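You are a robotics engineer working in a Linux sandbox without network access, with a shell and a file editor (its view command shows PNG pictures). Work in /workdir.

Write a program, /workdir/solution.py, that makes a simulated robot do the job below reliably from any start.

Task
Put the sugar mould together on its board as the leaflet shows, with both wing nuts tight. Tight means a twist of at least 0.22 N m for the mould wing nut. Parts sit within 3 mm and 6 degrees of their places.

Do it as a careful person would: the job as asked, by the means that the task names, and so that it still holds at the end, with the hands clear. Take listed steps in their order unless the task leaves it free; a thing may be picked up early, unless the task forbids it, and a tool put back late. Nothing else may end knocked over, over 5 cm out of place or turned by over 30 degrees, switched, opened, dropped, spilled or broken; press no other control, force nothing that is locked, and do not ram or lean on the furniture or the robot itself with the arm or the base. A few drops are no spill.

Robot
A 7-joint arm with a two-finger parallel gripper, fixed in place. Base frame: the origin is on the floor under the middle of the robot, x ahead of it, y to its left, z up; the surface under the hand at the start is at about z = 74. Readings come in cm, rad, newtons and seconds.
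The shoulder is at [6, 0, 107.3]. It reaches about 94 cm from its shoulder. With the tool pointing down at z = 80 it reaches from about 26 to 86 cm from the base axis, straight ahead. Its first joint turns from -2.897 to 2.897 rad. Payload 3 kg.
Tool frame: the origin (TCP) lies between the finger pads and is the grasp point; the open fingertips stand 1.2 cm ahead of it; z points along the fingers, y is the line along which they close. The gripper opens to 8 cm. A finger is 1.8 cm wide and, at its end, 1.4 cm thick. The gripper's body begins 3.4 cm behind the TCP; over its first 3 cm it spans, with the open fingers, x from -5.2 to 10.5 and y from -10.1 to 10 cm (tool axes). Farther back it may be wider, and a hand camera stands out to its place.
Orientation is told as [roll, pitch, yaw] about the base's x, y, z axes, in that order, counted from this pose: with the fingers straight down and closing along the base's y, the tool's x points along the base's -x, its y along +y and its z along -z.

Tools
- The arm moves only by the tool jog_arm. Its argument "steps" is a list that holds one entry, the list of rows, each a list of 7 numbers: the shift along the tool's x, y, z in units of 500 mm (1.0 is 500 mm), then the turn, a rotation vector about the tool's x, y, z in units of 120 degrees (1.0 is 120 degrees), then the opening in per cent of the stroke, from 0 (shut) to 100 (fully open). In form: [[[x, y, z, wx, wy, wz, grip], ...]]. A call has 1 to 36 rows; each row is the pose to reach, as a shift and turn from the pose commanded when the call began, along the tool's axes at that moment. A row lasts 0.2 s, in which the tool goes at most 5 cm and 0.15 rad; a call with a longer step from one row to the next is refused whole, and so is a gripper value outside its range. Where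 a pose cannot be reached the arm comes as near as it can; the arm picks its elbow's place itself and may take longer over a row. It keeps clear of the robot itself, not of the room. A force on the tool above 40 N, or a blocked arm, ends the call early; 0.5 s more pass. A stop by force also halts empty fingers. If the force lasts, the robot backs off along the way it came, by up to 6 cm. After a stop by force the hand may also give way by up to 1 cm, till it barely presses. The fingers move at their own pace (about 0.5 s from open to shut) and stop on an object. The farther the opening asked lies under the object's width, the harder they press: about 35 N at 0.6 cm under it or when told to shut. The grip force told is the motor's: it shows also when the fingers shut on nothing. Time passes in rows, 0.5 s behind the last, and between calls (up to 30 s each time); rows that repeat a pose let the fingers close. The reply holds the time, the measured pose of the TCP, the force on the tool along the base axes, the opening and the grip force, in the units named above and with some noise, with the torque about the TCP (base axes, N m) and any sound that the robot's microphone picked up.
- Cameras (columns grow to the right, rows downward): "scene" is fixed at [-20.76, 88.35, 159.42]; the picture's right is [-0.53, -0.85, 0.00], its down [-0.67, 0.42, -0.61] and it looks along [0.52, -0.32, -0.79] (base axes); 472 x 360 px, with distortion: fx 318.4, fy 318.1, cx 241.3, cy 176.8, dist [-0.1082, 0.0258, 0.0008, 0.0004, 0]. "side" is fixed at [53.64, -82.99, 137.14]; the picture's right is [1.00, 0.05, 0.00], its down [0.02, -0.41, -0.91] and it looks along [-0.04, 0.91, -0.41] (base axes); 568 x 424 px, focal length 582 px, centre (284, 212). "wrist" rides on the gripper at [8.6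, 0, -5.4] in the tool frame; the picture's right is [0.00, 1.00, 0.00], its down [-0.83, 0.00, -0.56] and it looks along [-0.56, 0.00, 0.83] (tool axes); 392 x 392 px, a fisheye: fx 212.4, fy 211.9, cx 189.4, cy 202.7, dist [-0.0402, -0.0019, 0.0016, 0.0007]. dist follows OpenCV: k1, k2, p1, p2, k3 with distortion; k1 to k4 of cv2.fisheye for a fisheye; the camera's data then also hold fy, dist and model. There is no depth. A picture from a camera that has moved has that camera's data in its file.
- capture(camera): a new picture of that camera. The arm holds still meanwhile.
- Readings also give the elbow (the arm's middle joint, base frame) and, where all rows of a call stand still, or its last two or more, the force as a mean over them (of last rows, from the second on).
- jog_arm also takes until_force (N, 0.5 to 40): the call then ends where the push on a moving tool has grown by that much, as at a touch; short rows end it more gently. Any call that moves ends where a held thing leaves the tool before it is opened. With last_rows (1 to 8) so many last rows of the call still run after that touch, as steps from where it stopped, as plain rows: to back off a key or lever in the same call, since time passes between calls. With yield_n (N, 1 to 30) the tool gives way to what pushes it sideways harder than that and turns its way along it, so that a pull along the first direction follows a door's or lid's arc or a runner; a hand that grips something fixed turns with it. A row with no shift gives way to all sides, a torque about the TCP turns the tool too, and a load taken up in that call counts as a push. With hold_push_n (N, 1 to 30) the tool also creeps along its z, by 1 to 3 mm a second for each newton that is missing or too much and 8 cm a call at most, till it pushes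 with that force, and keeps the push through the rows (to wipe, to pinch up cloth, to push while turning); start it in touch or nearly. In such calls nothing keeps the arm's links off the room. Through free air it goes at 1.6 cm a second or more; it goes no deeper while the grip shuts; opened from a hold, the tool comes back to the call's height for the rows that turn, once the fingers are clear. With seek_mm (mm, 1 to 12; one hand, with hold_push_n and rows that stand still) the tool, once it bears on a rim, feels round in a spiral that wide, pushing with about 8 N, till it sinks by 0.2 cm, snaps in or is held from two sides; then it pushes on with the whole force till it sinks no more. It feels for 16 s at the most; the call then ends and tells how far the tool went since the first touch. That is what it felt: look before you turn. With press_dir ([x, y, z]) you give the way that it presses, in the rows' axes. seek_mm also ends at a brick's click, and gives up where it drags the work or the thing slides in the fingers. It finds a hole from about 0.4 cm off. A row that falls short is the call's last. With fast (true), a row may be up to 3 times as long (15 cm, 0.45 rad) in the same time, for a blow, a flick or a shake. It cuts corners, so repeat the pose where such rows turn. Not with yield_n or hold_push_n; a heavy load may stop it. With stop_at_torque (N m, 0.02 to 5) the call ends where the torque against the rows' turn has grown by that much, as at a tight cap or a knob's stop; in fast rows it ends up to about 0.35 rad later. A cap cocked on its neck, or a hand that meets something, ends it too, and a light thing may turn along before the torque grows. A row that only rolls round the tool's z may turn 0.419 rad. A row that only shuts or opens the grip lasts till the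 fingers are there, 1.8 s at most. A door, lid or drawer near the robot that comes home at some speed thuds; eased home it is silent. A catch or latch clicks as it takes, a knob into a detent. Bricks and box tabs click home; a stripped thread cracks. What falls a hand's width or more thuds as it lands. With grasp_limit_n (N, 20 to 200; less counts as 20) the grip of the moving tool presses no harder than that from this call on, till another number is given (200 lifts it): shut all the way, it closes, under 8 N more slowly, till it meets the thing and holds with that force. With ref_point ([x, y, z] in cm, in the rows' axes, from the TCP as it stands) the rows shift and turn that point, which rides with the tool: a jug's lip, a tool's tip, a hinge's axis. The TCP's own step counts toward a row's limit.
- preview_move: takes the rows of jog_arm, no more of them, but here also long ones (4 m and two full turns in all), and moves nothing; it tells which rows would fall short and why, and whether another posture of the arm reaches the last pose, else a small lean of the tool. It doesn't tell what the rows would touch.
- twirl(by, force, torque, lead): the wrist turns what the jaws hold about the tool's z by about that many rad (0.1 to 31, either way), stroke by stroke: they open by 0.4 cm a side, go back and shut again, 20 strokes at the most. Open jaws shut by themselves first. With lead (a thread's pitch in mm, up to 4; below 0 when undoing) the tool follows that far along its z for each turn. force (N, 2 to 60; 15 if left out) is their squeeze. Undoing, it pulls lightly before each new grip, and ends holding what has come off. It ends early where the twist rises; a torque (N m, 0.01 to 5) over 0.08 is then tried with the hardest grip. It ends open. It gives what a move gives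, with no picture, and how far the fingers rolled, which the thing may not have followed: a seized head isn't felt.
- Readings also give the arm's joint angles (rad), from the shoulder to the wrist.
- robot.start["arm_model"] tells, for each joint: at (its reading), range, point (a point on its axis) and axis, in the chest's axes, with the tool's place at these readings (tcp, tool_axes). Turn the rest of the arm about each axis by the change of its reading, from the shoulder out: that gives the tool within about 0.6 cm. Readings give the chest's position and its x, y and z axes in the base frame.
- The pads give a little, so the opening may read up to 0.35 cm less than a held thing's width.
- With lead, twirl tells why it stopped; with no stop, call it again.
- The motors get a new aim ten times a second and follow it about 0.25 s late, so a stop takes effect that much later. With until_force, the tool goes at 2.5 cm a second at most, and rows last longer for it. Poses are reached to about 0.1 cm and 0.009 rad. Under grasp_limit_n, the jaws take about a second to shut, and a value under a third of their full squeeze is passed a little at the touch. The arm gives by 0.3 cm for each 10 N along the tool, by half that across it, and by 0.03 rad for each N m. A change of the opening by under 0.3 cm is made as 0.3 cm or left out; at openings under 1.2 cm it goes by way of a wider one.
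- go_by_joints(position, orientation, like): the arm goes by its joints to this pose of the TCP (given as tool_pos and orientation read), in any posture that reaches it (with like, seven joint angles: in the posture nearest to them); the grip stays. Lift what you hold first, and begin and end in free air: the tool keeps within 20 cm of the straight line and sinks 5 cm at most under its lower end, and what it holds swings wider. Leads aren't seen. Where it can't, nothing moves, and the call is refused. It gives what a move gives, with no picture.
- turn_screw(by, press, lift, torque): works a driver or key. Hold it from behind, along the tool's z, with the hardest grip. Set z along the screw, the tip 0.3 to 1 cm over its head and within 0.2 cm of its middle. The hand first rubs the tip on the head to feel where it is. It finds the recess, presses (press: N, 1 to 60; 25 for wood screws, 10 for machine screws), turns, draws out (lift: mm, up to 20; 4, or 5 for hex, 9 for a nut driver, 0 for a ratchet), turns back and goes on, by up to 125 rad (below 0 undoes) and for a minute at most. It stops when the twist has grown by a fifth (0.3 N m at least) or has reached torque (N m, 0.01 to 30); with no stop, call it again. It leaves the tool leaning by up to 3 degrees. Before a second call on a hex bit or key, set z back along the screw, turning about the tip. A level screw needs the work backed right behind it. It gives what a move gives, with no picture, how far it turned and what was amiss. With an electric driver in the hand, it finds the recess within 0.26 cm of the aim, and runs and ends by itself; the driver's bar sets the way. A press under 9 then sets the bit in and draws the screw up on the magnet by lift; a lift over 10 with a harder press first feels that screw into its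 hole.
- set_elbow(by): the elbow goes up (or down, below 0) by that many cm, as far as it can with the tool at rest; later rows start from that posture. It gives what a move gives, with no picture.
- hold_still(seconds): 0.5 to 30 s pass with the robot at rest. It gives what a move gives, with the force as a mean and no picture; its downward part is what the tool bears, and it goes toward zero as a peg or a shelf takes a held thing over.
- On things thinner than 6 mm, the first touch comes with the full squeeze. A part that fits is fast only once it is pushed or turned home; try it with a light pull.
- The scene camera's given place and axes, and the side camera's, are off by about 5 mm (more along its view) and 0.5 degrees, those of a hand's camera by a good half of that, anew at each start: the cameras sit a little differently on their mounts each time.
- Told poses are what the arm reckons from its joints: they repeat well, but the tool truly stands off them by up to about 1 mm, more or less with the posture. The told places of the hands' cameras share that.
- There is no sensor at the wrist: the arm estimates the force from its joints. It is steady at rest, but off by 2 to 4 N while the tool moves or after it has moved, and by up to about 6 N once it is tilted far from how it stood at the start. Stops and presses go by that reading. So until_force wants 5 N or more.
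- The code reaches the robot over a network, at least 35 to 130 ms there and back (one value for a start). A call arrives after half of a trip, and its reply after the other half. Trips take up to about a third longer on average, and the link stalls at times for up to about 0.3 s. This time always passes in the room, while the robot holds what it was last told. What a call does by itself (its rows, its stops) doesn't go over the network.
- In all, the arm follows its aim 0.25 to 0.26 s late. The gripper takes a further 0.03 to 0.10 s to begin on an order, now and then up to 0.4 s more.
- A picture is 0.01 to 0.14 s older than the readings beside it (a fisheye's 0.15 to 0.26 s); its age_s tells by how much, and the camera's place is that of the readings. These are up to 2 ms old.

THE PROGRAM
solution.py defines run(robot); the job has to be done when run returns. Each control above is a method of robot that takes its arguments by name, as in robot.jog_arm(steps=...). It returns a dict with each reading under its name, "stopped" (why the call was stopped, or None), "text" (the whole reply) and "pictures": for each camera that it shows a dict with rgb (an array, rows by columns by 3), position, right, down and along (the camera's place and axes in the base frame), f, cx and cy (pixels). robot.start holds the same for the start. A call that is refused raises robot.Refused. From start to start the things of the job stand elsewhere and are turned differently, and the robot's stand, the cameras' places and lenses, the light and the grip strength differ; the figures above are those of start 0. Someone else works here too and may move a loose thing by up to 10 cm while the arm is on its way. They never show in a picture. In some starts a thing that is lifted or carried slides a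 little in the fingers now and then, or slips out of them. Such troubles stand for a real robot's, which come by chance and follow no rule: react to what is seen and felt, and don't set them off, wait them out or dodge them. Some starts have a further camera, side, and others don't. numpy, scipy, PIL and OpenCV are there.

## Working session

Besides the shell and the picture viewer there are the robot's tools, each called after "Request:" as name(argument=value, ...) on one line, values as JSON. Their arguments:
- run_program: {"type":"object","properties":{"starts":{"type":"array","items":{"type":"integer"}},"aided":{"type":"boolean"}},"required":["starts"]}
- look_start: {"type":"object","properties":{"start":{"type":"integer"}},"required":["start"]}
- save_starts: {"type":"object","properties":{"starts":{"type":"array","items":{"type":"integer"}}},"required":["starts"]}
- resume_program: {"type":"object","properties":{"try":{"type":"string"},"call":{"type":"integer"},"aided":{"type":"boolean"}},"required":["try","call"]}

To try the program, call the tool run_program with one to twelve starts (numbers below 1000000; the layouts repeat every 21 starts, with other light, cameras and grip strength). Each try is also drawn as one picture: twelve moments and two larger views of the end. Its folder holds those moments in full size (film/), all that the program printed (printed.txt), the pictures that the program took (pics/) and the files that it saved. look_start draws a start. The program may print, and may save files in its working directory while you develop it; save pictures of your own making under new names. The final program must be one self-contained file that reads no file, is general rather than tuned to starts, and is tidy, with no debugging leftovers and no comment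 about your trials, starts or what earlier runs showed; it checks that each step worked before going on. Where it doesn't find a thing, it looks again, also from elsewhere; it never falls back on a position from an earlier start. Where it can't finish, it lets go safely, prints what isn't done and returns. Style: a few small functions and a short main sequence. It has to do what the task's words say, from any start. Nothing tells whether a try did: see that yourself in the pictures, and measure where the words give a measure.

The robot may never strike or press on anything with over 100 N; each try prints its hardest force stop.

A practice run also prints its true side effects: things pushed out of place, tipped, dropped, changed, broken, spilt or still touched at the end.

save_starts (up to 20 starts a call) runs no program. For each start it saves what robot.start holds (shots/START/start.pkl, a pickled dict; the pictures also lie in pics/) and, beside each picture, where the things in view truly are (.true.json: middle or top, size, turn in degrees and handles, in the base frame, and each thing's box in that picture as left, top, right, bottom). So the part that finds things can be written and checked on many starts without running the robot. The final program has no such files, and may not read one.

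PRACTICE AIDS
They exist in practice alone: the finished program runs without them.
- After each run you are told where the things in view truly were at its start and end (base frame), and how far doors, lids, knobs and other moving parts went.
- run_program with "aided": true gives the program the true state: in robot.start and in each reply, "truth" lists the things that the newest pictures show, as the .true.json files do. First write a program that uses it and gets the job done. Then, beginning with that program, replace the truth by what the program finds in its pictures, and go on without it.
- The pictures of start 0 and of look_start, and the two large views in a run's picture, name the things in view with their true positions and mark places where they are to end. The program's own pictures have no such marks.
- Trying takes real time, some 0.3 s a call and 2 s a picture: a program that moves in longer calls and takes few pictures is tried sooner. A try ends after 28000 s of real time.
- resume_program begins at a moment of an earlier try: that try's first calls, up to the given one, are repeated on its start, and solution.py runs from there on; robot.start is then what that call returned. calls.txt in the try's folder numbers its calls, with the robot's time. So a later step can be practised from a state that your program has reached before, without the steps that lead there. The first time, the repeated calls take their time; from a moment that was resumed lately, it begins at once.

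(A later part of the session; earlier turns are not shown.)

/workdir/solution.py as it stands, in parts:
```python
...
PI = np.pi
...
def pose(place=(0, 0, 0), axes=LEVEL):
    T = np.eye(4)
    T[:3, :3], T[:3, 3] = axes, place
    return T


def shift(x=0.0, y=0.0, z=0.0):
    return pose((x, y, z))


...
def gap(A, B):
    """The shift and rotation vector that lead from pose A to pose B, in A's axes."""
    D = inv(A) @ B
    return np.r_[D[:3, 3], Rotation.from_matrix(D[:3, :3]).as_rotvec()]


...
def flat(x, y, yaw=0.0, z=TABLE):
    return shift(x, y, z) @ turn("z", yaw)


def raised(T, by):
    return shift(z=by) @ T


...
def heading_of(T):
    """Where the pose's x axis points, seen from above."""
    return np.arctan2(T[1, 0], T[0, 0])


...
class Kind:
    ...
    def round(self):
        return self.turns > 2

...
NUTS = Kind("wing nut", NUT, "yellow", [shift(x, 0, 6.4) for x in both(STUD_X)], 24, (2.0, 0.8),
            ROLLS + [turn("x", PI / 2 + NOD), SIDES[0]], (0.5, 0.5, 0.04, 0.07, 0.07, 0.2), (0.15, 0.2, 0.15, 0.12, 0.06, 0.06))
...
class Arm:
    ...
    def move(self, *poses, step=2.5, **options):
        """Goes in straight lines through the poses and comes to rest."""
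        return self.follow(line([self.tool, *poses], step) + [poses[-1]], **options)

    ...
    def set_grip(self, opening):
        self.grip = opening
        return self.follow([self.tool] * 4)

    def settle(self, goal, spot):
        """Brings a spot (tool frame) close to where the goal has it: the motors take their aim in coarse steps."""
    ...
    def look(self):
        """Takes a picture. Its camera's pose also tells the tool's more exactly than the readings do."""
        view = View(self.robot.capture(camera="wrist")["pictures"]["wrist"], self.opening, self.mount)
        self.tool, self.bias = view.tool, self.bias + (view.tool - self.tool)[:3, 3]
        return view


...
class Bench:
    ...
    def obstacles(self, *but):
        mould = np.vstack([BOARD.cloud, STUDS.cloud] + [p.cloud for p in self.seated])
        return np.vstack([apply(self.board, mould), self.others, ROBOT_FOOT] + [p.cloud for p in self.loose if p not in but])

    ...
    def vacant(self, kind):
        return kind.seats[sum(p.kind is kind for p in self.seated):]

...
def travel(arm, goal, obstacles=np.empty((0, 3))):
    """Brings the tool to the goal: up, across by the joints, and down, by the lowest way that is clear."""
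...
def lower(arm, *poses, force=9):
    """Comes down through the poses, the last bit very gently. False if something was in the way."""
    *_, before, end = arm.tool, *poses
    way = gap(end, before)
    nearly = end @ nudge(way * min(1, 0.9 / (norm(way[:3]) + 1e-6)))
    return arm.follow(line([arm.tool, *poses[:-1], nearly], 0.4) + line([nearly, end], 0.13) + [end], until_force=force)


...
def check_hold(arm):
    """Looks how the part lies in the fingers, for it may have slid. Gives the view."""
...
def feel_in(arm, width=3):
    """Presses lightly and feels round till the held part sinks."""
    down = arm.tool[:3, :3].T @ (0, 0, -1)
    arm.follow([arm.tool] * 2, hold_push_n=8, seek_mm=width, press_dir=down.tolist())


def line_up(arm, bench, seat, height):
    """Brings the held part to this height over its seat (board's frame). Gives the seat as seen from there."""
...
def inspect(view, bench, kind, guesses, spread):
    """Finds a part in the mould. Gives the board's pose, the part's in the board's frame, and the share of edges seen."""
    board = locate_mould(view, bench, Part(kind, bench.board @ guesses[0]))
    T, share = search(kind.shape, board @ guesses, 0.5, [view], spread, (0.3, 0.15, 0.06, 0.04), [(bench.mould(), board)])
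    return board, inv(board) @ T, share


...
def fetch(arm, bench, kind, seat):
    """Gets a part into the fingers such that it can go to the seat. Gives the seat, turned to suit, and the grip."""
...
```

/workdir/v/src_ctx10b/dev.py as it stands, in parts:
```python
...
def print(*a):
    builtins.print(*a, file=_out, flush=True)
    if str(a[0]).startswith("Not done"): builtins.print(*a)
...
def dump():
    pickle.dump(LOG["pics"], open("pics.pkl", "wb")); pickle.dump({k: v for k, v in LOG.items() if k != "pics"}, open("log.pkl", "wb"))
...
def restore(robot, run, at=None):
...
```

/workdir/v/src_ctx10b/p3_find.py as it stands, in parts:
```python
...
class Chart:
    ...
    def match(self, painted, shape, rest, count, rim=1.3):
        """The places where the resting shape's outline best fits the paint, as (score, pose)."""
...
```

```bash
cd /workdir; cat src/p1_shapes.py | sed -n 95,221p; cat src/dev.py | head -80
```

```text
            cross = -start / slope
            hidden |= np.where(slope < 0, cross, 0).max(1, initial=0) < np.where(slope > 0, cross, 1).min(1, initial=1)
        return hidden

    def distance(self, points):
        """The distance of each point from the shape (about; below zero inside)."""
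        return np.min([(points @ f[:, :3].T + f[:, 3]).max(1) for f in self.faces], axis=0)


def hand_pieces(opening):
    """The gripper's convex pieces in the tool frame: two fingers, body, boxes, the arm's last link."""
    pieces = []
    for s in (-1, 1):
        def slab(y0, y1, z):
            return box(both(1.0), (s * (opening / 2 + y0), s * (opening / 2 + y1)), [z])
        pieces += [np.vstack([slab(0, 1.45, 1.15), slab(0, 1.45, -0.85)]),
                   np.vstack([slab(0.8, 1.5, -0.85), slab(1.7, 2.6, -2.5)]),
                   np.vstack([slab(0.9, 2.6, -2.5), slab(0.9, 2.6, -3.6)])]
    body = np.vstack([box(both(x), both(10.3), [z]) for x, z in ((1.9, -3.4), (2.6, -5.5), (3.2, -11.5))])
    return pieces + [body, box((-5.3, -2.6), both(2.5), (-8.6, -4.6)), box((7.9, 11.1), both(1.5), (-8.6, -5.1)),
                     lathe((4.6, -11.0), (5.2, -16.0), (5.2, -27.5))]


@functools.lru_cache(None)
def hand(opening):
    """The fingers and the rest of the gripper, as two shapes."""
    pieces = hand_pieces(opening)
    return Shape(pieces[:6], step=50), Shape(pieces[6:], step=50)


# Each part has its origin under its middle, with x along its length. A peg's origin is under its head.
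DECK, GROOVE, STUD_TOP = 2.4, 2.0, 7.6        # heights over the table: board's top, grooves' floor, studs' tips
RAIL_Y, STUD_X, PEG_X, COMB_Y = 7.9, 13.4, 6.3, 2.4
SLAT_XS = (-8.4, -4.2, 0.0, 4.2, 8.4)

BOARD = Shape([box(both(17.0), both(10.5), (0, GROOVE))]
              + [box(both(17.0), ys, (GROOVE, DECK)) for ys in lands(10.5, [(y, 2.38) for y in both(RAIL_Y)])]
              + [box((s * 15.7, s * 17.0), (y - 1.19, y + 1.19), (GROOVE, DECK)) for s in (-1, 1) for y in both(RAIL_Y)],
              [(x, y, GROOVE, 0.47) for x in both(PEG_X) for y in both(RAIL_Y)], step=0.4)
STUDS = Shape([lathe((0.4, DECK), (0.4, STUD_TOP), x=x) for x in both(STUD_X)])
RAIL = Shape([box(both(15.6), (-1.1, 0.5), (0, 3.2))]
             + [box(xs, (0.5, 1.1), (0, 3.2))
                for xs in lands(15.6, [(x, 0.95) for x in SLAT_XS] + [(x, 2.55) for x in both(STUD_X)])],
             [(x, 0, 3.2, 0.5) for x in both(PEG_X)])
BLOCK = Shape([box(both(7.325), (-1.2, 0.52), (0, 2.8))]
              + [box(xs, (0.52, 1.2), (0, 2.8)) for xs in lands(7.325, [(x, 1.0) for x in both(COMB_Y)])],
              [(0, 0, 2.8, 0.53)])
SLAT = Shape([box(both(7.325), both(0.395), (0, 1.35))]
             + [box(xs, both(0.395), (1.35, 2.8)) for xs in lands(7.325, [(x, 1.0) for x in both(COMB_Y)])])
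COMB = Shape([box(both(12.8), both(0.395), (1.45, 2.8))]
             + [box(xs, both(0.395), (0, 1.45)) for xs in lands(12.8, [(x, 1.0) for x in SLAT_XS])])
BAR = Shape([box(both(9.9), both(1.3), (0.8, 2.0))] + [box((s * 9.15, s * 9.9), both(1.3), (0, 0.8)) for s in (-1, 1)],
            [(0, 0, 2.0, 0.54)])
PEG = Shape([lathe((0.9, 0), (0.9, 1.6)), lathe((0.44, 0), (0.44, -4.0), (0.26, -4.33))], step=0.15)
WING = ((0.75, 0.27), (1.91, 0.92), (2.1, 1.62), (1.9, 2.19), (1.3, 2.19), (0.75, 1.15))
FACET = 0.245                                 # gripped this much askew, the wing tips lie flat on the pads
NUT = Shape([lathe((0.84, 0), (0.84, 1.17))]
            + [np.array([(s * x, y, z) for x, z in WING for y in both(0.175)]) for s in (-1, 1)], [(0, 0, 1.17, 0.41)], 0.15)
LEAFLET = Shape([box(both(21.0), (0, 29.7), (-0.3, 0))], step=0.5)       # leans back; origin at its lower edge
LEAFLET_FOOT = Shape([box(both(21.0), both(1.0), (0, 0.5))])
PEG_STAND = Shape([box(both(4.0), both(4.0), (0, 2.4))])
ROBOT_FOOT = lathe(*[(11.0, z) for z in np.arange(TABLE, 120, 3.0)], x=SHOULDER[0])


@dataclass(eq=False)
class Kind:
    """A kind of part. slack holds six freedoms in the base's axes, slide in the part's own."""
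    name: str
    shape: Shape
    colour: str
    seats: list                 # its places in the board's frame
    turns: int                  # in how many ways, turned about the upright, it fits a place
    stops: tuple                # heights over its seat where it is lined up, and the last one, where it is let go
    rests: list                 # how it can be turned when it lies loose; the usual way comes first
    slack: tuple = (0.5, 0.5, 0.1, 0.005, 0.005, 0.05)      # how far a coarse sighting may be off
    slide: tuple = (0.5, 0.1, 0.2, 0.02, 0.08, 0.015)       # how far it may be off in the fingers

    @property
    def round(self):
        return self.turns > 2

    @property
    def thin(self):
        return self.shape in (SLAT, COMB)


SIDES = [turn("x", n * PI / 2) for n in range(4)]
ROLLS = [turn("zx", (n * PI / 10, PI / 2)) for n in (0, -1, 1)]        # a lying nut rolls onto a facet of its hub
NOD = 0.55                                                             # or tips by this much onto its wings

RAILS = Kind("side rail", RAIL, "brown", [flat(0, RAIL_Y, PI, GROOVE), flat(0, -RAIL_Y, 0, GROOVE)], 1, (1.4, 0), SIDES)
PEGS = Kind("locking peg", PEG, "yellow", [shift(x, y, 5.2) for y in (RAIL_Y, -RAIL_Y) for x in both(PEG_X)], 24, (5.2, 3.0),
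            [turn("x", 1.462), SIDES[2]], (0.5, 0.5, 0.04, 0.01, 0.01, 0.2), (0.1, 0.15, 0.15, 0.05, 0.02, 0))
BLOCKS = Kind("end block", BLOCK, "rust", [flat(s * STUD_X, 0, s * PI / 2, DECK) for s in (-1, 1)], 1, (6.0, 3.5, 0), SIDES)
SLATS = Kind("cross slat", SLAT, "beech", [flat(x, 0, PI / 2, DECK) for x in SLAT_XS], 2, (3.6, 0), SIDES[:3])
COMBS = Kind("long comb", COMB, "rust", [shift(0, y, DECK) for y in both(COMB_Y)], 2, (3.6, 0), SIDES[:3])
BARS = Kind("clamp bar", BAR, "red", [flat(x, 0, PI / 2, 4.4) for x in both(STUD_X)], 2, (3.3, 0), SIDES[:3])
NUTS = Kind("wing nut", NUT, "yellow", [shift(x, 0, 6.4) for x in both(STUD_X)], 24, (2.0, 0.8),
            ROLLS + [turn("x", PI / 2 + NOD), SIDES[0]], (0.5, 0.5, 0.04, 0.07, 0.07, 0.2), (0.15, 0.2, 0.15, 0.12, 0.06, 0.06))
KINDS = (RAILS, PEGS, BLOCKS, SLATS, COMBS, BARS, NUTS)


@dataclass(eq=False)
class Part:
    kind: Kind
    pose: np.ndarray

    @property
    def cloud(self):
        return apply(self.pose, self.kind.shape.cloud)

    @property
    def foot(self):
        """The point under its middle, level with its lowest corner."""
        return np.r_[apply(self.pose, self.kind.shape.middle)[:2], self.cloud[:, 2].min()]

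    def settlings(self):
        """Its pose, and those into which it may have rolled or tipped."""
        T, axis, down = self.pose, self.pose[:3, 2], np.array([0, 0, -0.8])
        if self.kind is not NUTS:
            return [T] + [tipped(T, lean * axis, self.foot) for lean in both(0.055) if self.kind.thin and stands(T)]
        rolled = [tipped(T, n * PI / 10 * axis, T[:3, 3] + down) for n in (0, -1, 1)]
        nod = NOD * unit(np.cross(axis, down)) * np.sign(axis[2] + NOD / 2)
        return rolled + [tipped(U, nod, apply(U, (0, 0, 1.2)) + down) for U in rolled]

    def overlaps(self, other):
        return np.mean(other.kind.shape.distance(apply(inv(other.pose), self.cloud)) < 0.1) > 0.25


# ======== development hooks (not part of the final program)
import pickle, time, builtins
_out = open("log.txt", "w") if __name__ != "solution" else None
def print(*a):
    builtins.print(*a, file=_out, flush=True)
    if str(a[0]).startswith("Not done"): builtins.print(*a)
np.set_printoptions(precision=2, suppress=True, linewidth=200)
LOG = dict(pics=[], fits=[], calls=-1)
_look = Arm.look
def _dev_look(self):
    robot = self.robot
    class R:
        def capture(s, **k): s.r = robot.capture(**k); return s.r
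    self.robot = r = R()
    try: v = _look(self)
    finally: self.robot = robot
    LOG['calls'] = LOG.get('calls', 0) + 1
    v.index = len(LOG["pics"]); truth = r.r.get("truth"); pic = r.r["pictures"]["wrist"]
    pic.update(tool=self.tool, width=self.opening, name="", mount=self.mount, truth=truth, t=self.reply["time_s"], q=self.q)
    LOG["pics"].append({k: x for k, x in pic.items() if k != "rgb"}); return v
Arm.look = _dev_look
import warnings; warnings.simplefilter("ignore")
def six(T): return np.r_[T[:3, 3], Rotation.from_matrix(T[:3, :3]).as_euler("xyz")]
def dump():
    pickle.dump(LOG["pics"], open("pics.pkl", "wb")); pickle.dump({k: v for k, v in LOG.items() if k != "pics"}, open("log.pkl", "wb"))
_fit = fit
SHAPES = dict(BOARD=BOARD, RAIL=RAIL, BLOCK=BLOCK, SLAT=SLAT, COMB=COMB, BAR=BAR, PEG=PEG, NUT=NUT, LEAFLET=LEAFLET)
def fit(shape, T, views, *a, **k):
    U, share = _fit(shape, T, views, *a, **k)
    if len(views) == 1 and hasattr(views[0], "index"):
        by = sys._getframe(1).f_code.co_name; by = sys._getframe(2).f_code.co_name.replace("sight_closely", "approach") if by == "search" else by
        name = ([n for n, s in SHAPES.items() if s is shape] + ["MOULD"])[0]
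        LOG["fits"].append(dict(name=name, pic=views[0].index, T0=T, T=U, share=share, by=by))
        g = gap(T, U); print("    #%d %s %s %.2f" % (views[0].index, by, name, share), g[:3], np.round(g[3:] * 1000).astype(int))
    return U, share
import sys
_note = Arm.note
def _dev_note(self, reply):
    ok = _note(self, reply); LOG["calls"] = LOG.get("calls", 0) + 1
    extra = [l for l in reply["text"].split("\n") if ":" not in l or l.split(":")[0] not in ("time_s", "tool_pos", "orientation", "contact_force", "moment", "gripper_width", "finger_force", "joint angles", "elbow", "chest position", "chest axes", "joints allow a turn about the tool's z of")]
    extra = [l[:200] for l in extra if l.strip() and not l.startswith(('mean force', 'stopped in', 'stops so far', 'taken'))]
    if not ok or extra: print("    !! t=%.1f" % reply["time_s"], str(reply['stopped'])[:70], extra, reply["contact_force"], reply["gripper_width"])
    return ok
Arm.note = _dev_note
_init = Arm.__init__
def _dev_init(self, robot):
    class R:
        def __getattr__(s, k): return getattr(robot, k)
        def go_by_joints(s, **k):
            try: return robot.go_by_joints(**k)
            except robot.Refused as e: print("    NOTE refused", str(e)[:150], np.array(k["position"]), np.array(k["like"])); raise
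    _init(self, R())
Arm.__init__ = _dev_init
def keep(arm, bench):
    ix = lambda L: [(KINDS.index(p.kind), p.pose) for p in L]
    LOG.setdefault("states", []).append(dict(t=arm.reply["time_s"], mount=arm.mount, bias=arm.bias, grip=arm.grip, board=bench.board, others=bench.others, spots=bench.spots, loose=ix(bench.loose), seated=ix(bench.seated))); dump()
def restore(robot, run, at=None):
    import glob
    states = [S for f in glob.glob("/workdir/runs/%s*/log.pkl" % run) for S in pickle.load(open(f, "rb")).get("states", [])]
    at = at or robot.start["time_s"]; S = min(states, key=lambda S: abs(S["t"] - at)); assert abs(S["t"] - at) < .5
    arm = Arm(robot)
    arm.mount, arm.bias, arm.grip = S["mount"], S["bias"], S["grip"]; arm.note(robot.start); LOG['calls'] = 0
    bench = Bench(); bench.board = S["board"]; bench.others, bench.spots = S["others"], S["spots"]
    bench.loose, bench.seated = ([Part(KINDS[k], T) for k, T in S[n]] for n in ("loose", "seated"))
    return arm, bench
def trace(what, *a):
    if what == "plan":
        arm, bench, kind, grip, direct = a; keep(arm, bench)
        print(kind.name, "cost %.1f" % grip.cost, "t", arm.reply["time_s"], "direct" if direct else "RELAY" if grip.width else "SLIDE", "w", grip.width, grip.opening, grip.hold[:3, 3], grip.hold[:3, 2], "call", LOG["calls"])
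    elif what == "mishap":
        arm, e = a; print("MISHAP", e, arm.reply["time_s"], arm.tool[:3, 3], arm.opening, "call", LOG["calls"]); arm.look()
    elif what == "stock":
        bench, lost = a
        for p in bench.loose:
            if lost and p.kind is lost.kind: print("    stock", p.kind.name, apply(inv(bench.board) @ p.pose, p.kind.shape.middle), "up", p.pose[2, :3])
    else: print("   ", what, *[x * (1, 1, 1, 1e3, 1e3, 1e3) if np.shape(x) == (6,) else "%.2f" % x if np.ndim(x) == 0 else x for x in a])
```

```bash
cd /workdir; cat > t40.py <<'E'
import glob,re,sys
for d in sorted(glob.glob('runs/0[4-6]*_start*')):
    n=int(d[5:8])
    if n<49: continue
    try: L=open(d+'/log.txt').read().split('\n')
    except: continue
    cur=None
    for i,l in enumerate(L):
        if re.match(r'\S',l) and ' cost ' in l:
            if cur: print(cur)
            cur=None
            if l.startswith('wing nut') and 'direct' in l:
                cur=d[5:]+' ax'+l.split('] [')[1].split(']')[0][-6:]; k=0
        elif cur:
            s=l.strip()
            if s.startswith('down'): cur+=' D'+s.split()[1]
            elif s.startswith('felt'): cur+=' F'+s.split()[1]
            elif 'first touch' in s: cur+=' '+s.split('first touch: ')[1].split(']')[0].replace(' ','')+'] o'+s.split()[-1]
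            elif s.startswith('nut '):
                k+=1
                if k==1: cur+=' n'+s.split()[1]
            elif s.startswith('restart'): cur+=' RESTART'
            elif s.startswith('MISHAP'): cur+=' MIS'; print(cur); cur=None
    if cur: print(cur)
E
python t40.py | cut -c1-170
```

```text
049_start100 ax -0.53 D0.01 n0.69
049_start100 ax -0.29 D-0.03 n0.73
049_start101 ax -0.62 D0.16 [-0.03,-0.14,-0.21] o3.98 F-0.05 n0.75
049_start101 ax -0.42 D0.75 [-0.15,0.51,-0.63] o3.94 F0.13 n0.80
049_start103 ax -0.62 D0.13 [-0.06,0.0,-0.23] o3.95 F-0.07 n0.69
049_start103 ax -0.14 D-0.01 n0.84
049_start94 ax -0.14 D0.15 [-0.02,0.0,-0.02] o3.91 F0.16 n0.79
049_start94 ax -0.62 D0.03 n0.70
049_start95 ax -0.42 D-0.04 n0.70
049_start95 ax -0.62 D0.13 [-0.28,-0.09,-0.2] o3.93 F-0.04 n0.78
049_start96 ax -0.53 D0.16 [-0.06,-0.03,-0.26] o3.87 F-0.04 n0.73
049_start96 ax -0.62 D0.16 [-0.12,-0.15,-0.21] o3.92 F-0.07 n0.83
049_start97 ax -0.62 D0.19 [0.01,0.11,-0.46] o3.94 F-0.13 n0.67
049_start97 ax -0.62 D0.04 n0.74
049_start98 ax -0.62 D0.16 [-0.2,-0.17,-0.17] o3.92 F-0.05 n0.77
049_start98 ax -0.62 D-0.02 n0.78
049_start99 ax -0.42 D0.18 [0.0,-0.01,-0.01] o3.93 F0.22 n0.71
049_start99 ax1.  0. D-0.01 n0.78
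051_start102 ax -0.62 D0.34 [-0.06,-0.02,-0.26] o3.92 F-0.05 n0.74
051_start102 ax -0.62
051_start102 ax -0.62
051_start102 ax -0.62 D0.48 [-0.04,-0.11,-0.01] o3.96 F0.46 [-0.04,0.0,0.04] o3.93 F0.52 [0.12,-0.7,-0.03] o3.92 F0.50 MIS
051_start102 ax -0.62 D0.21 [0.07,0.04,-0.19] o3.94 F0.06 n0.78
052_start105 ax1.  0. D0.16 [-0.01,-0.01,0.0] o3.94 F0.17 n0.78
052_start105 ax -0.62 D0.17 [0.1,0.01,-0.23] o3.94 F-0.04 n0.74
052_start106 ax -0.42 D0.16 [-0.01,-0.01,0.0] o3.94 F0.18 n0.69
052_start106 ax -0.42 D-0.05 n0.82
052_start107 ax -0.62 D0.14 [-0.19,-0.02,-0.13] o3.92 F-0.04 n0.80
052_start107 ax -0.62 D0.06 n0.81
052_start108 ax -0.62 MIS
052_start108 ax -0.63 MIS
052_start108 ax -0.63 MIS
052_start108 ax -0.63 MIS
052_start108 ax -0.63 MIS
052_start108 ax -0.63 MIS
052_start108 ax -0.63 MIS
052_start108 ax -0.63 D0.09 [-0.01,-0.02,0.0] o3.93 F0.06 n0.72
052_start108 ax -0.62 D-0.07 n0.76
052_start109 ax -0.62 MIS
052_start109 ax -0.29 D0.05 n0.77
052_start109 ax -0.62 D0.17 [-0.04,-0.06,-0.01] o3.93 F0.16 n0.75
052_start110 ax -0.53 D0.11 [-0.59,0.5,-0.55] o2.32 F-0.54 n0.73
052_start110 ax -0.53 D0.10 [-0.04,-0.01,-0.16] o3.95 F-0.12 n0.84
052_start111 ax -0.62 D0.15 [-0.24,-0.52,-0.27] o3.91 F-0.08 n0.83
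052_start111 ax -0.62 D-0.06 n0.72
052_start112 ax -0.62 D0.12 [-0.1,-0.05,-0.16] o3.94 F-0.08 n0.69
052_start112 ax -0.62 D-0.07 n0.84
052_start113 ax -0.62 D0.12 [0.06,0.41,-0.66] o3.93 F-0.12 n0.64
052_start113 ax -0.62 D-0.02 n0.79
052_start114 ax -0.62 D0.15 [-0.04,-0.11,-0.16] o3.91 F-0.04 n0.80
052_start114 ax -0.62 D0.11 [0.07,-0.3,-0.78] o4.05 F-0.69 n0.78 MIS
052_start114 ax -0.62 MIS
052_start114 ax -0.53
052_start114 ax -0.14 MIS
054_start116 ax -0.62 D0.15 [-0.08,-0.02,-0.17] o3.92 F-0.04 n0.80
054_start116 ax -0.62 D0.02 n0.78
054_start117 ax -0.53 D-0.02 n0.77
054_start117 ax -0.97 D0.01 n0.72
054_start118 ax -0.62 D0.17 [-0.03,-0.04,-0.16] o3.91 F-0.03 n0.69
054_start118 ax -0.62 D-0.08 n0.76
054_start119 ax -0.62 D0.15 [-0.06,-0.09,-0.18] o3.89 F-0.06 n0.69
054_start119 ax -0.53 D-0.04 n0.82
054_start120 ax -0.42 D-0.05 n0.80
054_start120 ax1.  0. D0.09 [-0.39,-0.56,-0.12] o3.93 F-0.02 n0.71
054_start121 ax -0.62 D0.14 [0.07,0.03,-0.54] o3.95 F-0.15 n0.77
054_start121 ax -0.42 D-0.00 n0.71
054_start122 ax -0.62 D0.12 [-0.05,-0.07,-0.2] o3.95 F-0.07 n-0.03
054_start122 ax -0.42 D0.71 [-0.77,0.24,-0.12] o3.87 F0.66 [0.55,-0.31,0.09] o3.9 F0.79 [-0.16,-0.24,-0.08] o3.9 F0.62 MIS
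054_start122 ax -0.62 D0.09 [0.0,0.0,0.0] o3.97 F0.11 n0.88
054_start123 ax -0.62 D0.34 [-0.11,0.24,-0.2] o3.93 F0.37 [-0.24,-0.26,-0.46] o0.78 F0.04 n0.84 MIS
054_start123 ax -0.62 D-0.12 n0.82 MIS
054_start123 ax -0.97
054_start123 ax -0.97
054_start123 ax -0.97 MIS
054_start124 ax -0.62 MIS
054_start124 ax -0.29 D-0.02 n0.68
054_start124 ax -0.62 D0.10 [0.16,-0.04,-0.36] o3.94 F-0.10 n0.75
056_start123 ax -0.62
057_start123 ax -0.62
058_start123 ax -0.62 [-0.02,-0.1,0.01] o3.93 [-0.01,-0.08,0.02] o3.93 [-0.03,-0.03,0.0] o3.93 [-0.02,-0.12,0.01] o3.93 [-0.09,-0.25,-0.04] o3.93 [-0.46,0.17,-0.21] o3.93
058_start123 ax -0.62 [-0.05,-0.11,0.0] o3.93 [-0.04,-0.07,0.01] o3.93 [0.14,-0.01,-0.1] o3.93 [-0.03,-0.12,0.01] o3.93 [-0.29,-0.13,-0.19] o3.93 [-0.01,-0.08,0.01] o3.93
058_start123 ax -0.62 [-0.22,-0.26,-0.09] o3.93 [-0.03,-0.08,-0.01] o3.93 [0.21,-0.04,-0.06] o3.96 [-0.06,-0.09,-0.01] o3.93 [-0.09,0.11,-0.17] o3.9 [0.09,0.56,-0.83] o3.
058_start123 ax -0.62 [-0.1,-0.23,-0.08] o3.93 [-0.02,-0.09,0.01] o3.93 [-0.02,-0.21,-0.02] o3.93 [-0.14,-0.16,-0.03] o3.93 [0.04,0.15,-0.13] o3.93 [-0.16,0.75,-0.76] o3.
058_start123 ax -0.62 [-0.11,-0.34,-0.02] o3.93 [-0.04,-0.09,0.02] o3.93 [0.22,-0.11,-0.13] o3.96 [0.02,-0.04,-0.02] o3.93 [-0.31,-0.16,-0.21] o3.9 [-0.04,-0.08,0.01] o3.
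058_start123 ax -0.62 [-0.04,-0.07,0.01] o3.96 [0.04,-0.02,-0.01] o3.96 [0.05,-0.02,-0.07] o3.96 [-0.04,-0.09,0.02] o3.96 [-0.23,-0.03,-0.24] o3.9 [-0.05,-0.08,0.01] o3.9
058_start123 ax -0.62 [-0.2,-0.27,-0.08] o3.93 [0.0,0.0,0.0] o3.93 [0.08,-0.02,-0.06] o3.93 [-0.02,-0.09,0.01] o3.93 [-0.39,-0.18,-0.14] o3.93 [0.01,-0.09,0.01] o3.93 MIS
058_start123 ax -0.62 [-0.01,-0.16,0.0] o3.96 [-0.04,-0.08,0.02] o3.96 [0.13,-0.09,-0.12] o3.99 [-0.02,-0.08,0.01] o3.99 [0.13,-0.14,-0.24] o3.93 [0.01,-0.03,0.01] o3.93 
062_start126 ax -0.62 D-0.02 n0.71
062_start126 ax -0.62 MIS
062_start126 ax -0.62 D-0.03 n0.74
062_start127 ax -0.62 D0.10 [0.13,0.09,-0.59] o3.94 F-0.10 n0.76
062_start127 ax -0.42 D-0.02 n0.84
062_start128 ax -0.62 D0.16 [0.22,0.09,-0.59] o3.96 F-0.11 n0.78
062_start128 ax -0.62 D0.10 [-0.6,-0.1,-0.77] o3.36 F-0.69 MIS
062_start129 ax -0.62 D0.18 [0.07,-0.1,-0.2] o3.94 F-0.04 n0.83
062_start129 ax -0.62 D-0.07 n0.79
062_start130 ax -0.62 D0.16 [-0.11,-0.04,-0.21] o3.94 F-0.10 n0.71
062_start130 ax -0.62 D-0.07 n0.70
062_start131 ax -0.53 D-0.01 n0.71
062_start131 ax -0.53 D0.04 n0.76
062_start132 ax -0.62 D0.09 [-0.02,-0.15,-0.22] o3.92 F-0.03 n0.73
062_start132 ax -0.62 D-0.04 n0.70
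062_start133 ax -0.62 D0.17 [-0.01,0.02,-0.2] o3.9 F-0.04 n0.71
062_start133 ax -0.62 D-0.02 n0.77
062_start134 ax -0.62 D0.13 [-0.05,-0.08,-0.15] o3.9 F-0.03 n-0.10
062_start134 ax -0.62 D-0.06 n0.79
062_start135 ax -0.62 D0.21 [-0.26,-0.3,-0.28] o3.95 F-0.02 n0.69
062_start135 ax -0.62
062_start135 ax -0.62 D-0.03 n0.73
```

```bash
cd /workdir; grep -n -A14 'first touch: \[0.07, -0.3, -0.78' runs/052_start114/log.txt | cut -c1-170 | grep -v check_hold; grep -n 'felt -0.69' -A12 runs/052_start114/log.txt | cut -c1-170; echo; grep -n 'down 0.34' -A40 runs/054_start123/log.txt | grep -v check_hold | cut -c1-170 | head -24; echo;  grep -n 'felt -0.54' -A6 runs/052_start110/log.txt | cut -c1-170; cat show.py
```

```text
427:    !! t=1395.8 stopped in row 2: it sank and bears again, or is held from two sides;  ['the tool went since the first touch: [0.07, -0.3, -0.78]'] [1.0, 0.8, 1.8] 4.
440-    felt -0.69 [ 0.34  0.16 -0.69  3.48 -1.86  6.84]
441-    #167 locate_mould MOULD 0.67 [ 0.03  0.05 -0.02] [ 0  3 -1]
440:    felt -0.69 [ 0.34  0.16 -0.69  3.48 -1.86  6.84]
441-    #167 locate_mould MOULD 0.67 [ 0.03  0.05 -0.02] [ 0  3 -1]
442-    #167 inspect NUT 0.32 [-0.   -0.   -0.02] [ 0  0 25]
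443-    nut 0.78 0.32
444-    #168 locate_mould MOULD 0.56 [0.13 0.04 0.  ] [1 0 0]
445-    #168 inspect NUT 0.33 [0.   0.   0.08] [ 0  0 11]
446-    nut 0.81 0.33
447-    #169 locate_mould MOULD 0.55 [0.12 0.05 0.01] [1 0 1]
448-    #169 inspect NUT 0.25 [-0.    0.    0.04] [ 0  0 14]
449-    nut 0.79 0.25
450-    #170 locate_mould MOULD 0.56 [ 0.12  0.06 -0.01] [1 1 0]
451-    #170 inspect NUT 0.24 [ 0.    0.   -0.01] [ 0  0 35]
452-    nut 0.72 0.24

435:    down 0.34 [ 0.01  0.02  0.34 -1.39 -4.86 -3.03]
436-    !! t=1271.0 None ['the tool went since the first touch: [-0.11, 0.24, -0.2]'] [-0.8, 2.7, 3.1] 3.93
440-    felt 0.37 [ -0.15   0.33   0.37  79.57 -43.12  28.81]
441-    !! t=1280.9 stopped in row 2: the held thing left the tool; the commanded pose is  ['the tool went since the first touch: [-0.24, -0.26, -0.46]'] [-2.0, 0.0, -2.4
454-    felt 0.04 [  -0.03    0.45    0.04 -140.4   -56.58  115.03]
455-    #156 locate_mould MOULD 0.57 [ 0.2  -0.07 -0.02] [-3  0  4]
456-    #156 inspect NUT 0.34 [-0.    0.    0.04] [ 0  0 16]
457-    #156 inspect NUT 0.19 [-0.    0.   -0.01] [ 0  0 33]
458-    #156 inspect NUT 0.34 [-0.    0.    0.04] [ 0  0 16]
459-    nut 0.84 0.34
460-MISHAP the wing nut does not come down tight 1295.9 [25.4  54.38 91.52] 5.4 call 760
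461-    stock wing nut [ 7.44 15.18  0.85] up [0.01 1.   0.01]
462-    stock wing nut [-7.06 -4.82  3.4 ] up [-0.05 -0.02  1.  ]
463-wing nut cost 2.0 t 1359.3 RELAY w 1.45 4.2 [0.1  0.75 0.7 ] [ 0.35 -0.94  0.  ] call 816
464-    #171 approach NUT 0.72 [-0.13 -0.    0.01] [-3 16 22]
465-    reached [0.01 0.02 0.03] [0.8, 1.0, 0.3]
466-    #172 take NUT 0.50 [ 0.02 -0.07 -0.04] [32 45 -5]
469-    !! t=1417.6 stopped in row 9: the force on the tool changed by as much as was aske [] [0.4, 0.3, 0.0] 1.53
470-wing nut cost 0.3 t 1421.5 direct w 4.1 5.6 [-0.05  0.44  1.44] [-0.16 -0.76 -0.62] call 833
471-    #174 approach NUT 0.67 [ 0.04  0.07 -0.09] [  2  87 -70]
472-    reached [-0.01 -0.   -0.03] [-0.1, -0.5, -0.5]
473-    #175 take NUT 0.42 [-0.    0.14  0.02] [  4 -13   3]

363:    felt -0.54 [  -1.29    0.81   -0.55 -146.6   -68.22  -14.09]
364-    #150 locate_mould MOULD 0.61 [ 0.24  0.12 -0.03] [-1  2 -6]
365-    #150 inspect NUT 0.33 [ 0.   -0.   -0.07] [  0   0 -17]
366-    nut 0.73 0.33
367-    #151 locate_mould MOULD 0.60 [ 0.15  0.14 -0.02] [-1  3 -6]
368-    #151 inspect NUT 0.38 [ 0.    0.   -0.02] [  0   0 -29]
369-    nut 0.65 0.38
"show.py run i j k ... [w=cm] : logged pictures with the fits drawn on"
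exec(open('d2.py').read())
run=sys.argv[1]; P=load(run); L=pickle.load(open(glob.glob(f'runs/{run}/log.pkl')[0],'rb')); opt=dict(a.split('=') for a in sys.argv[2:] if '=' in a); ims=[]
S=dict(BOARD=BOARD,RAIL=RAIL,BLOCK=BLOCK,SLAT=SLAT,COMB=COMB,BAR=BAR,PEG=PEG,NUT=NUT)
I=[int(a) for a in sys.argv[2:] if '=' not in a]; z=float(opt.get('z',1.3))
for i in I:
    v=views([P[i]],P[i]['mount'])[0]; F=[f for f in L['fits'] if f['pic']==i and f['name'] in S] if opt.get('fit','1')=='1' else []
    if 'w' in opt:
        c=F[0]['T'][:3,3] if F and 'tcp' not in opt else apply(v.tool,(0,0,float(opt.get('tcp',2))))
        ims.append(crop(v,c,float(opt['w']),int(300*z),items=[(S[f['name']],f['T']) for f in F]))
    else:
        im=cv2.resize(gam(P[i]['rgb'][:330]),None,fx=z,fy=z,interpolation=cv2.INTER_CUBIC)
        for f in F:
            sh=S[f['name']]
            for x,y in (v.project(apply(f['T'],sh.points[outline(v,sh,f['T'])]))+.5)*z-.5: cv2.circle(im,(int(x*16),int(y*16)),12,(0,255,255),-1,cv2.LINE_AA,4)
        ims.append(im)
sheet(ims,int(opt.get('c',3)),labels=I)
```

```bash
cd /workdir; python show.py 062_start128 165 166 167 168 w=9 tcp=1.5 c=4 fit=0; cp v/a.jpg v/b.jpg; sed -n 415,470p runs/052_start114/log.txt | grep -v 'check_hold\|locate_m' | cut -c1-150 | head -30;  python show.py 052_start114 165 166 167 168 w=9 tcp=1.5 c=4 fit=0; python -c "
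import cv2,numpy as np
a=cv2.imread('v/a.jpg');b=cv2.imread('v/b.jpg');cv2.imwrite('v/c.jpg',np.vstack([b,a]))"
```

```text
    !! t=1390.0 stopped in row 10: the force on the tool changed by as much as was ask [] [-0.2, 0.3, 1.1] 4.05
    down 0.11 [ 0.03  0.03  0.11 -3.06  0.3   6.06]
    !! t=1395.8 stopped in row 2: it sank and bears again, or is held from two sides;  ['the tool went since the first touch: [0.07, -0.3, -0.78]'] [1
    felt -0.69 [ 0.34  0.16 -0.69  3.48 -1.86  6.84]
    #167 inspect NUT 0.32 [-0.   -0.   -0.02] [ 0  0 25]
    nut 0.78 0.32
    #168 inspect NUT 0.33 [0.   0.   0.08] [ 0  0 11]
    nut 0.81 0.33
    #169 inspect NUT 0.25 [-0.    0.    0.04] [ 0  0 14]
    nut 0.79 0.25
    #170 inspect NUT 0.24 [ 0.    0.   -0.01] [ 0  0 35]
    nut 0.72 0.24
    #171 inspect NUT 0.28 [ 0.   -0.   -0.03] [ 0  0 24]
    nut 0.62 0.28
    #172 inspect NUT 0.33 [ 0.    0.   -0.06] [ 0  0 13]
    nut 0.50 0.33
    #173 inspect NUT 0.32 [ 0.    0.   -0.08] [  0   0 -26]
    nut 0.36 0.32
    #174 inspect NUT 0.77 [-0.    0.   -0.33] [  0   0 -59]
    nut -0.03 0.77
    #175 inspect NUT 0.74 [ 0.    0.   -0.04] [  0   0 -63]
    nut -0.04 0.74
    #176 inspect NUT 0.63 [ 0.    0.   -0.01] [ 0  0 -4]
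    nut -0.01 0.63
```

View /workdir/v/c.jpg

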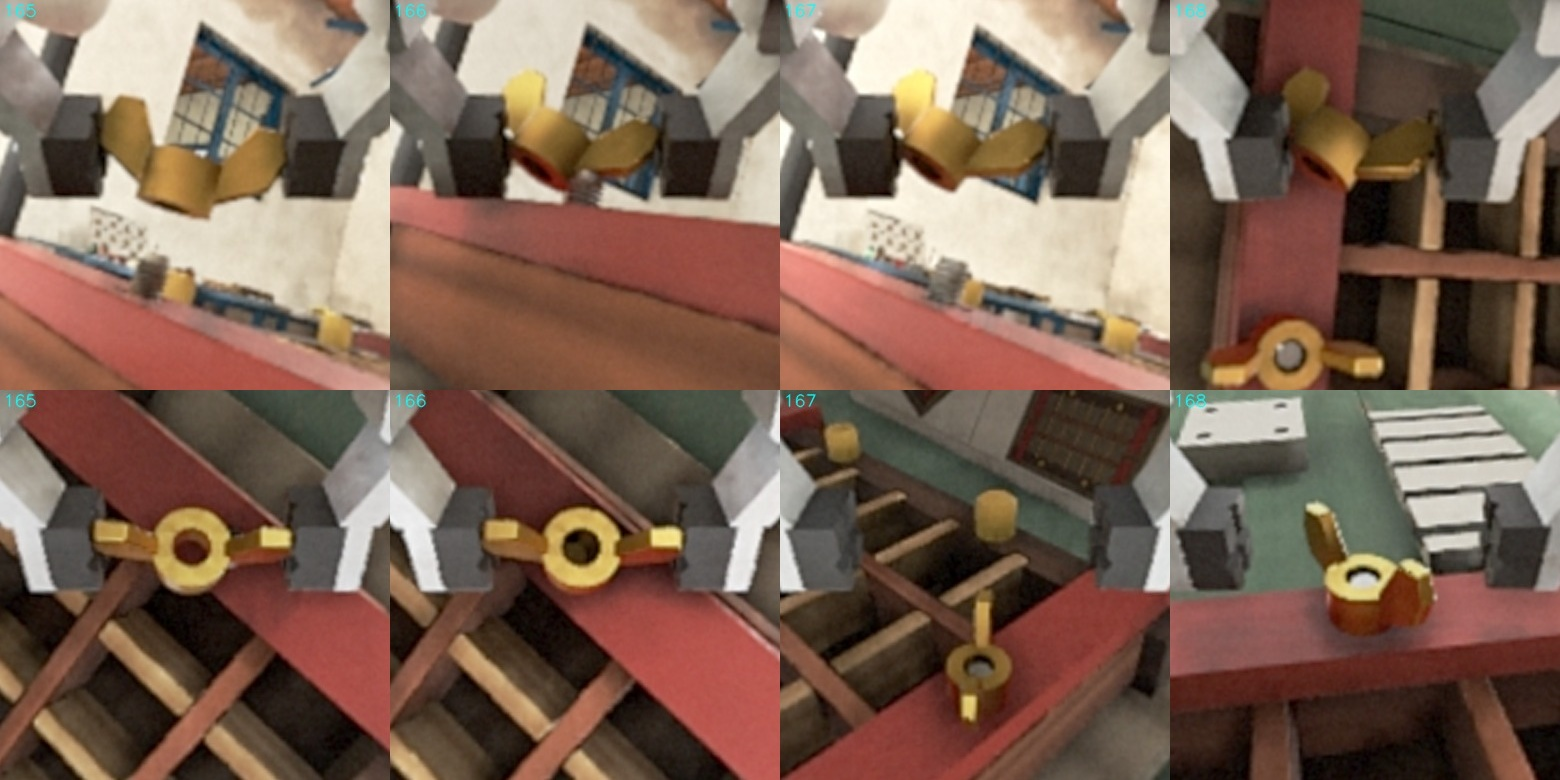

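```bash
cd /workdir; ls -t src/x*.py | head; cat src/xn.py; cat src/xr.py; cat $(ls -t src/x*.py | grep -v 'xn\|xr' | head -1); grep -n '^8[0-4][0-9]' runs/062_start128/calls.txt | cut -c1-110 | sed -n 10,48p
```

```text
src/xn.py
src/xr.py
src/x9.py
src/xs.py
src/x8.py
src/x7.py
src/x6.py
src/x4.py
src/x5.py
src/x3.py


def run(robot):
    global plan
    arm, bench = restore(robot, RESUME, AT)
    n, t0, _plan = len(bench.seated), robot.start["time_s"], plan
    def plan(*a):
        if len(bench.seated) > n or arm.reply["time_s"] > t0 + 700: raise StopIteration
        return _plan(*a)
    try: assemble(arm, bench)
    except StopIteration: builtins.print("seated", len(bench.seated) - n)
    except Mishap as e: builtins.print("NOT DONE", e)
    finally: dump()
RESUME, AT = "054_start115", 1198.1


_run = run
def run(robot):
    try:
        if robot.start["time_s"] < 1: return _run(robot)
        arm, bench = restore(robot, RESUME)
        try: assemble(arm, bench)
        except Mishap as e: builtins.print("NOT DONE", e)
    finally: dump()
RESUME = "049_start102"
def run(robot):
    arm, bench = restore(robot, "034")
    def tilt(T0, tag):
        v = arm.look(); foot = apply(T0, (-7.325 * np.sign(T0[2, 0]), 0, 1.4)); axis = T0[:3, 2]
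        fits = [fit(SLAT, nudge(np.r_[foot, a * axis]) @ shift(*-foot) @ T0, [v], (.1, .1, .1, .02, .02, .02), (0.2, 0.1, 0.06)) for a in np.arange(-5, 6) * .03]
        T, share = max(fits, key=lambda f: f[1]); print("TILT", tag, "%.2f" % share, arm.opening, gap(T0, T) * (1, 1, 1, 1e3, 1e3, 1e3), arm.reply["contact_force"])
    part = max([p for p in bench.loose if p.kind is SLATS], key=lambda p: p.pose[0, 3]); obstacles = bench.obstacles(part)
    grips = [g for g in grips_on_wood(part, 0) if abs(abs(g.hold[0, 2]) - .2) < .03]
    places = [T for s in bench.free_spots(9) if apply(inv(bench.board), s)[1] > 3 and 0 < apply(inv(bench.board), s)[0] < 50 for T in bench.places_at(s, part, [turn("y", a) for a in both(PI / 2)])]
    _, grip, goal = choose(arm.joints, part, grips, places[::3], obstacles, 16)
    approach(arm, bench, part, grip); take(arm, bench, part, grip); held = arm.held
    travel(arm, raised(goal, 2) @ inv(held.pose), bench.obstacles())
    for i in range(5):
        check_hold(arm)
        arm.settle(raised(goal, 1) @ inv(held.pose), held.pose[:3, 3])
        lower(arm, raised(arm.tool, -.6), force=7); arm.move(raised(arm.tool, -1.2), step=.13, until_force=7)
        if i % 2: arm.move(raised(arm.tool, -.2))
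        tilt(goal, "held")
        for o in ((1.3, 1.7, 2.3) if i < 3 else (2.3,)):
            arm.set_grip(o); tilt(goal, o)
        arm.set_grip(0); arm.move(raised(arm.tool, 2))
    dump()
809:809 1335.1 s jog_arm
810:810 1337.5 s jog_arm
811:811 1339.5 s jog_arm
812:812 1341.9 s jog_arm
813:813 1345.8 s jog_arm
814:814 1348.5 s go_by_joints
815:815 1351.2 s go_by_joints
816:816 1352.6 s jog_arm
817:817 1352.7 s capture
818:818 1357.3 s jog_arm
819:819 1358.9 s jog_arm
820:820 1359.0 s capture
821:821 1363.0 s jog_arm
822:822 1364.8 s jog_arm
823:823 1368.2 s go_by_joints
824:824 1371.4 s go_by_joints
825:825 1372.8 s jog_arm
826:826 1372.9 s capture
827:827 1374.4 s jog_arm
828:828 1375.4 s jog_arm
829:829 1376.4 s jog_arm
830:830 1377.4 s jog_arm
831:831 1378.4 s jog_arm
832:832 1379.3 s jog_arm
833:833 1380.3 s jog_arm
834:834 1381.3 s jog_arm
835:835 1382.3 s jog_arm
836:836 1382.4 s capture
837:837 1383.7 s jog_arm
838:838 1384.7 s jog_arm
839:839 1385.7 s jog_arm
840:840 1385.8 s capture
841:841 1388.8 s jog_arm
842:842 1395.8 s jog_arm
843:843 1395.9 s capture
844:844 1397.7 s jog_arm
845:845 1397.8 s capture
846:846 1399.8 s jog_arm
847:847 1403.0 s go_by_joints
```

```bash
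cd /workdir; cat > src/xa.py <<'E'


def run(robot):
    arm, bench = restore(robot, "062_start128", 1341.9)
    rng = np.random.default_rng(SEED); P = builtins.print
    try:
        seat, grip = fetch(arm, bench, NUTS, bench.vacant(NUTS)[0]); held = arm.held; hold0 = held.pose.copy()
        travel(arm, bench.board @ raised(seat, 4) @ inv(held.pose), bench.obstacles())
        for i in range(N):
            how = HOW[i % len(HOW)]
            seen = line_up(arm, bench, seat, 2.0); goal = raised(seen, 0.8)
            a, r = rng.uniform(0, 2 * PI), rng.uniform(0.03, 0.16); aside = r * np.array([np.cos(a), np.sin(a), 0])
            arm.settle(shift(*aside) @ arm.tool, held.pose[:3, 3])
            off = lambda: (arm.tool @ held.pose - goal)[:3, 3]
            o0, before = off(), held.pose.copy()
            ok = lower(arm, raised(arm.tool, -off()[2] - 0.15)); D = off()[2]
            check_hold(arm); D2 = off()[2]; t0 = arm.tool.copy()
            if how and D > 0.06: feel_in(arm, how); check_hold(arm)
            g = gap(before, held.pose); F = off()
            line = "%d how %d aside %s D %.2f %.2f went %s F %s hold %s %s o %.2f" % (i, how, o0[:2], D, D2, (arm.tool - t0)[:3, 3], F, g[:3], np.round(g[3:] * 1000), arm.opening)
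            if F[2] > 0.3 or norm(F[:2]) > 0.5:
                P(line, "LIFT"); arm.move(raised(arm.tool, 1.6), step=0.5); continue
            was = arm.tool @ held.pose
            arm.set_grip(5.8); view = arm.look()
            board, T, share = inspect(view, bench, NUTS, [flat(*seat[:2, 3], heading_of(inv(bench.board) @ was), 6.4 + h) for h in (0.8, 0, 1.1)], (.05, .05, .2, .05, .05, .2))
            P(line, "nut %.2f tilt %.2f sh %.2f" % (T[2, 3] - 6.4, np.arccos(T[2, 2]), share))
            if share < 0.25: break
            nut = board @ flat(*seat[:2, 3], heading_of(T), T[2, 3])
            arm.settle(nut @ inv(hold0), hold0[:3, 3]); arm.set_grip(0); held.pose = hold0.copy()
            arm.move(raised(arm.tool, 2.8 - (T[2, 3] - 6.4)), step=0.2, until_force=12)
            if arm.reply["stopped"] or arm.opening < 3.5: P("stuck", arm.reply["stopped"], arm.opening); break
    except Mishap as e: P("MISHAP", e)
    finally: dump()
SEED, N, HOW = 1, 18, (1, 0, 3)
E
cp solution.py v/sol_dev_062.py; sh mk.sh src/dev.py src/xa.py
```

```text
(no output)
```

Request:
resume_program(try="062_start128", call=812)

```text
start 128: the program ran to its end; ended at 1953 s after 526 calls; force stops 0; side effects: none; picture: runs/063_start128/film.png
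truly, at the start (base frame, cm): side rail middle [56.9, 33.8, 75.6], turned -3.0 degrees; end block middle [53.8, -8.6, 75.4], turned -91.0 degrees; long comb middle [48.6, 52.1, 75.8], turned 3.0 degrees; red clamp bar middle [35.7, 25.3, 75.0], turned -12.0 degrees; side rail middle [47.2, 41.6, 75.6], turned -6.0 degrees; end block middle [63.5, -16.8, 75.4], turned -89.0 degrees; long comb middle [46.6, 64.1, 75.4], turned -2.0 degrees; red clamp bar middle [37.6, -0.4, 75.0], turned -1.0 degrees; cross slat middle [41.3, -14.8, 75.8], turned -85.0 degrees; cross slat middle [30.7, -8.2, 75.4], turned -176.0 degrees; cross slat middle [42.0, -22.8, 75.8], turned -85.0 degrees; cross slat middle [42.3, -26.8, 75.8], turned -85.0 degrees; cross slat middle [82.5, -31.7, 75.4], turned -159.0 degrees; yellow locking peg middle [68.2, -0.7, 74.7], turned -174.0 degrees; yellow locking peg middle [42.0, -42.8, 74.7], turned 80.0 degrees; yellow locking peg middle [33.2, -34.8, 74.7], turned 14.0 degrees
truly, at the end (base frame, cm): side rail middle [59.5, 11.9, 77.6], turned 90.0 degrees; end block middle [51.6, -1.6, 77.8], turned 90.0 degrees; long comb middle [53.9, 11.7, 77.8], turned -90.0 degrees; red clamp bar middle [51.5, 25.2, 79.4], turned -90.0 degrees; side rail middle [43.7, 11.8, 77.6], turned -90.0 degrees; end block middle [51.4, 25.3, 77.8], turned -90.0 degrees; long comb middle [49.1, 11.9, 77.8], turned -90.0 degrees; red clamp bar middle [51.6, -1.5, 79.4], turned 90.0 degrees; cross slat middle [51.5, 11.8, 77.8], turned -90.0 degrees; cross slat middle [51.6, 3.4, 77.8], turned -90.0 degrees; cross slat middle [51.5, 16.0, 77.8], turned -90.0 degrees; cross slat middle [51.5, 20.2, 77.8], turned -90.0 degrees; cross slat middle [51.6, 7.6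, 77.8], turned 90.0 degrees; yellow locking peg middle [43.7, 5.5, 77.9], turned -71.0 degrees; yellow locking peg middle [59.5, 5.6, 77.9], turned -128.0 degrees; yellow locking peg middle [59.4, 18.2, 77.9], turned -134.0 degrees
.76
1 how 0 aside [0.09 0.1 ] D 0.07 0.08 went [0. 0. 0.] F [0.02 0.03 0.08] hold [ 0.1  -0.04  0.01] [-14. -72.  25.] o 3.93 nut 0.74 tilt 0.04 sh 0.82
2 how 3 aside [-0.02  0.07] D -0.04 -0.03 went [0. 0. 0.] F [-0.01  0.06 -0.03] hold [-0.02 -0.03 -0.05] [-44.  -1.   6.] o 3.97 nut 0.75 tilt 0.03 sh 0.66
3 how 1 aside [ 0.01 -0.07] D 0.15 0.18 went [-0.04 -0.   -0.12] F [ 0.03  0.04 -0.04] hold [-0.03 -0.09 -0.1 ] [-44. -20.  19.] o 3.96 nut 0.75 tilt 0.04 sh 0.65
4 how 0 aside [-0.06 -0.03] D 0.01 -0.08 went [0. 0. 0.] F [-0.05  0.02 -0.08] hold [-0.03 -0.04 -0.07] [-42.  -5.  24.] o 3.97 nut 0.73 tilt 0.03 sh 0.79
5 how 3 aside [ 0.   -0.09] D -0.02 -0.07 went [0. 0. 0.] F [-0.04 -0.01 -0.07] hold [-0.02 -0.01 -0.06] [-47.  -6.  12.] o 3.96 nut 0.74 tilt 0.03 sh 0.85
6 how 1 aside [-0.04  0.13] D -0.01 -0.06 went [0. 0. 0.] F [-0.09 -0.01 -0.06] hold [-0.01 -0.01 -0.04] [-34.  -1. -13.] o 3.97 nut 0.74 tilt 0.03 sh 0.65
7 how 0 aside [-0.03  0.1 ] D -0.06 -0.07 went [0. 0. 0.] F [-0.03  0.06 -0.07] hold [ 0.01 -0.03 -0.03] [-25.  -8.   1.] o 3.96 nut 0.75 tilt 0.04 sh 0.71
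8 how 3 aside [0.07 0.05] D 0.09 0.04 went [-0.56 -0.26 -0.21] F [-0.59 -0.15 -0.07] hold [ 0.04 -0.11  0.02] [-30. -23.   9.] o 3.97 LIFT
9 how 1 aside [0.11 0.06] D 0.12 0.13 went [-0.06 -0.07 -0.15] F [ 0.03  0.03 -0.08] hold [ 0.   -0.06 -0.05] [-16. -21.   5.] o 3.95 nut 0.73 tilt 0.02 sh 0.81
10 how 0 aside [-0.04  0.02] D 0.09 0.06 went [0. 0. 0.] F [-0.11 -0.03  0.06] hold [ 0.08 -0.09 -0.04] [  6. -62.  11.] o 3.94 nut 0.74 tilt 0.01 sh 0.73
11 how 3 aside [-0.17  0.01] D -0.06 -0.05 went [0. 0. 0.] F [-0.16  0.03 -0.05] hold [-0.02 -0.03 -0.02] [-41.   4. -19.] o 3.98 nut 0.73 tilt 0.00 sh 0.69
12 how 1 aside [0.13 0.01] D 0.12 0.10 went [-0.12 -0.01 -0.19] F [-0.02  0.01 -0.08] hold [ 0.02 -0.04  0.02] [-37. -15.  13.] o 3.96 nut 0.72 tilt 0.00 sh 0.83
13 how 0 aside [-0.08 -0.07] D -0.04 -0.06 went [0. 0. 0.] F [-0.13  0.03 -0.06] hold [-0.01 -0.07 -0.03] [-55.  -6.  -1.] o 3.97 nut 0.74 tilt 0.00 sh 0.69
14 how 3 aside [0.07 0.19] D 0.08 0.15 went [-0.07 -0.03 -0.24] F [ 0.    0.09 -0.04] hold [ 0.06 -0.06  0.06] [-31. -22.   5.] o 3.96 nut 0.73 tilt 0.00 sh 0.76
15 how 1 aside [-0.02  0.04] D -0.02 -0.07 went [0. 0. 0.] F [-0.06  0.05 -0.07] hold [-0.01 -0.05 -0.05] [-46.  -3.   6.] o 3.97 nut 0.72 tilt 0.00 sh 0.81
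16 how 0 aside [-0.07 -0.17] D 0.11 0.14 went [0. 0. 0.] F [-0.04 -0.18  0.14] hold [ 0.04 -0.04  0.02] [-50. -20.  -1.] o 3.97 nut 0.83 tilt 0.01 sh 0.20
```

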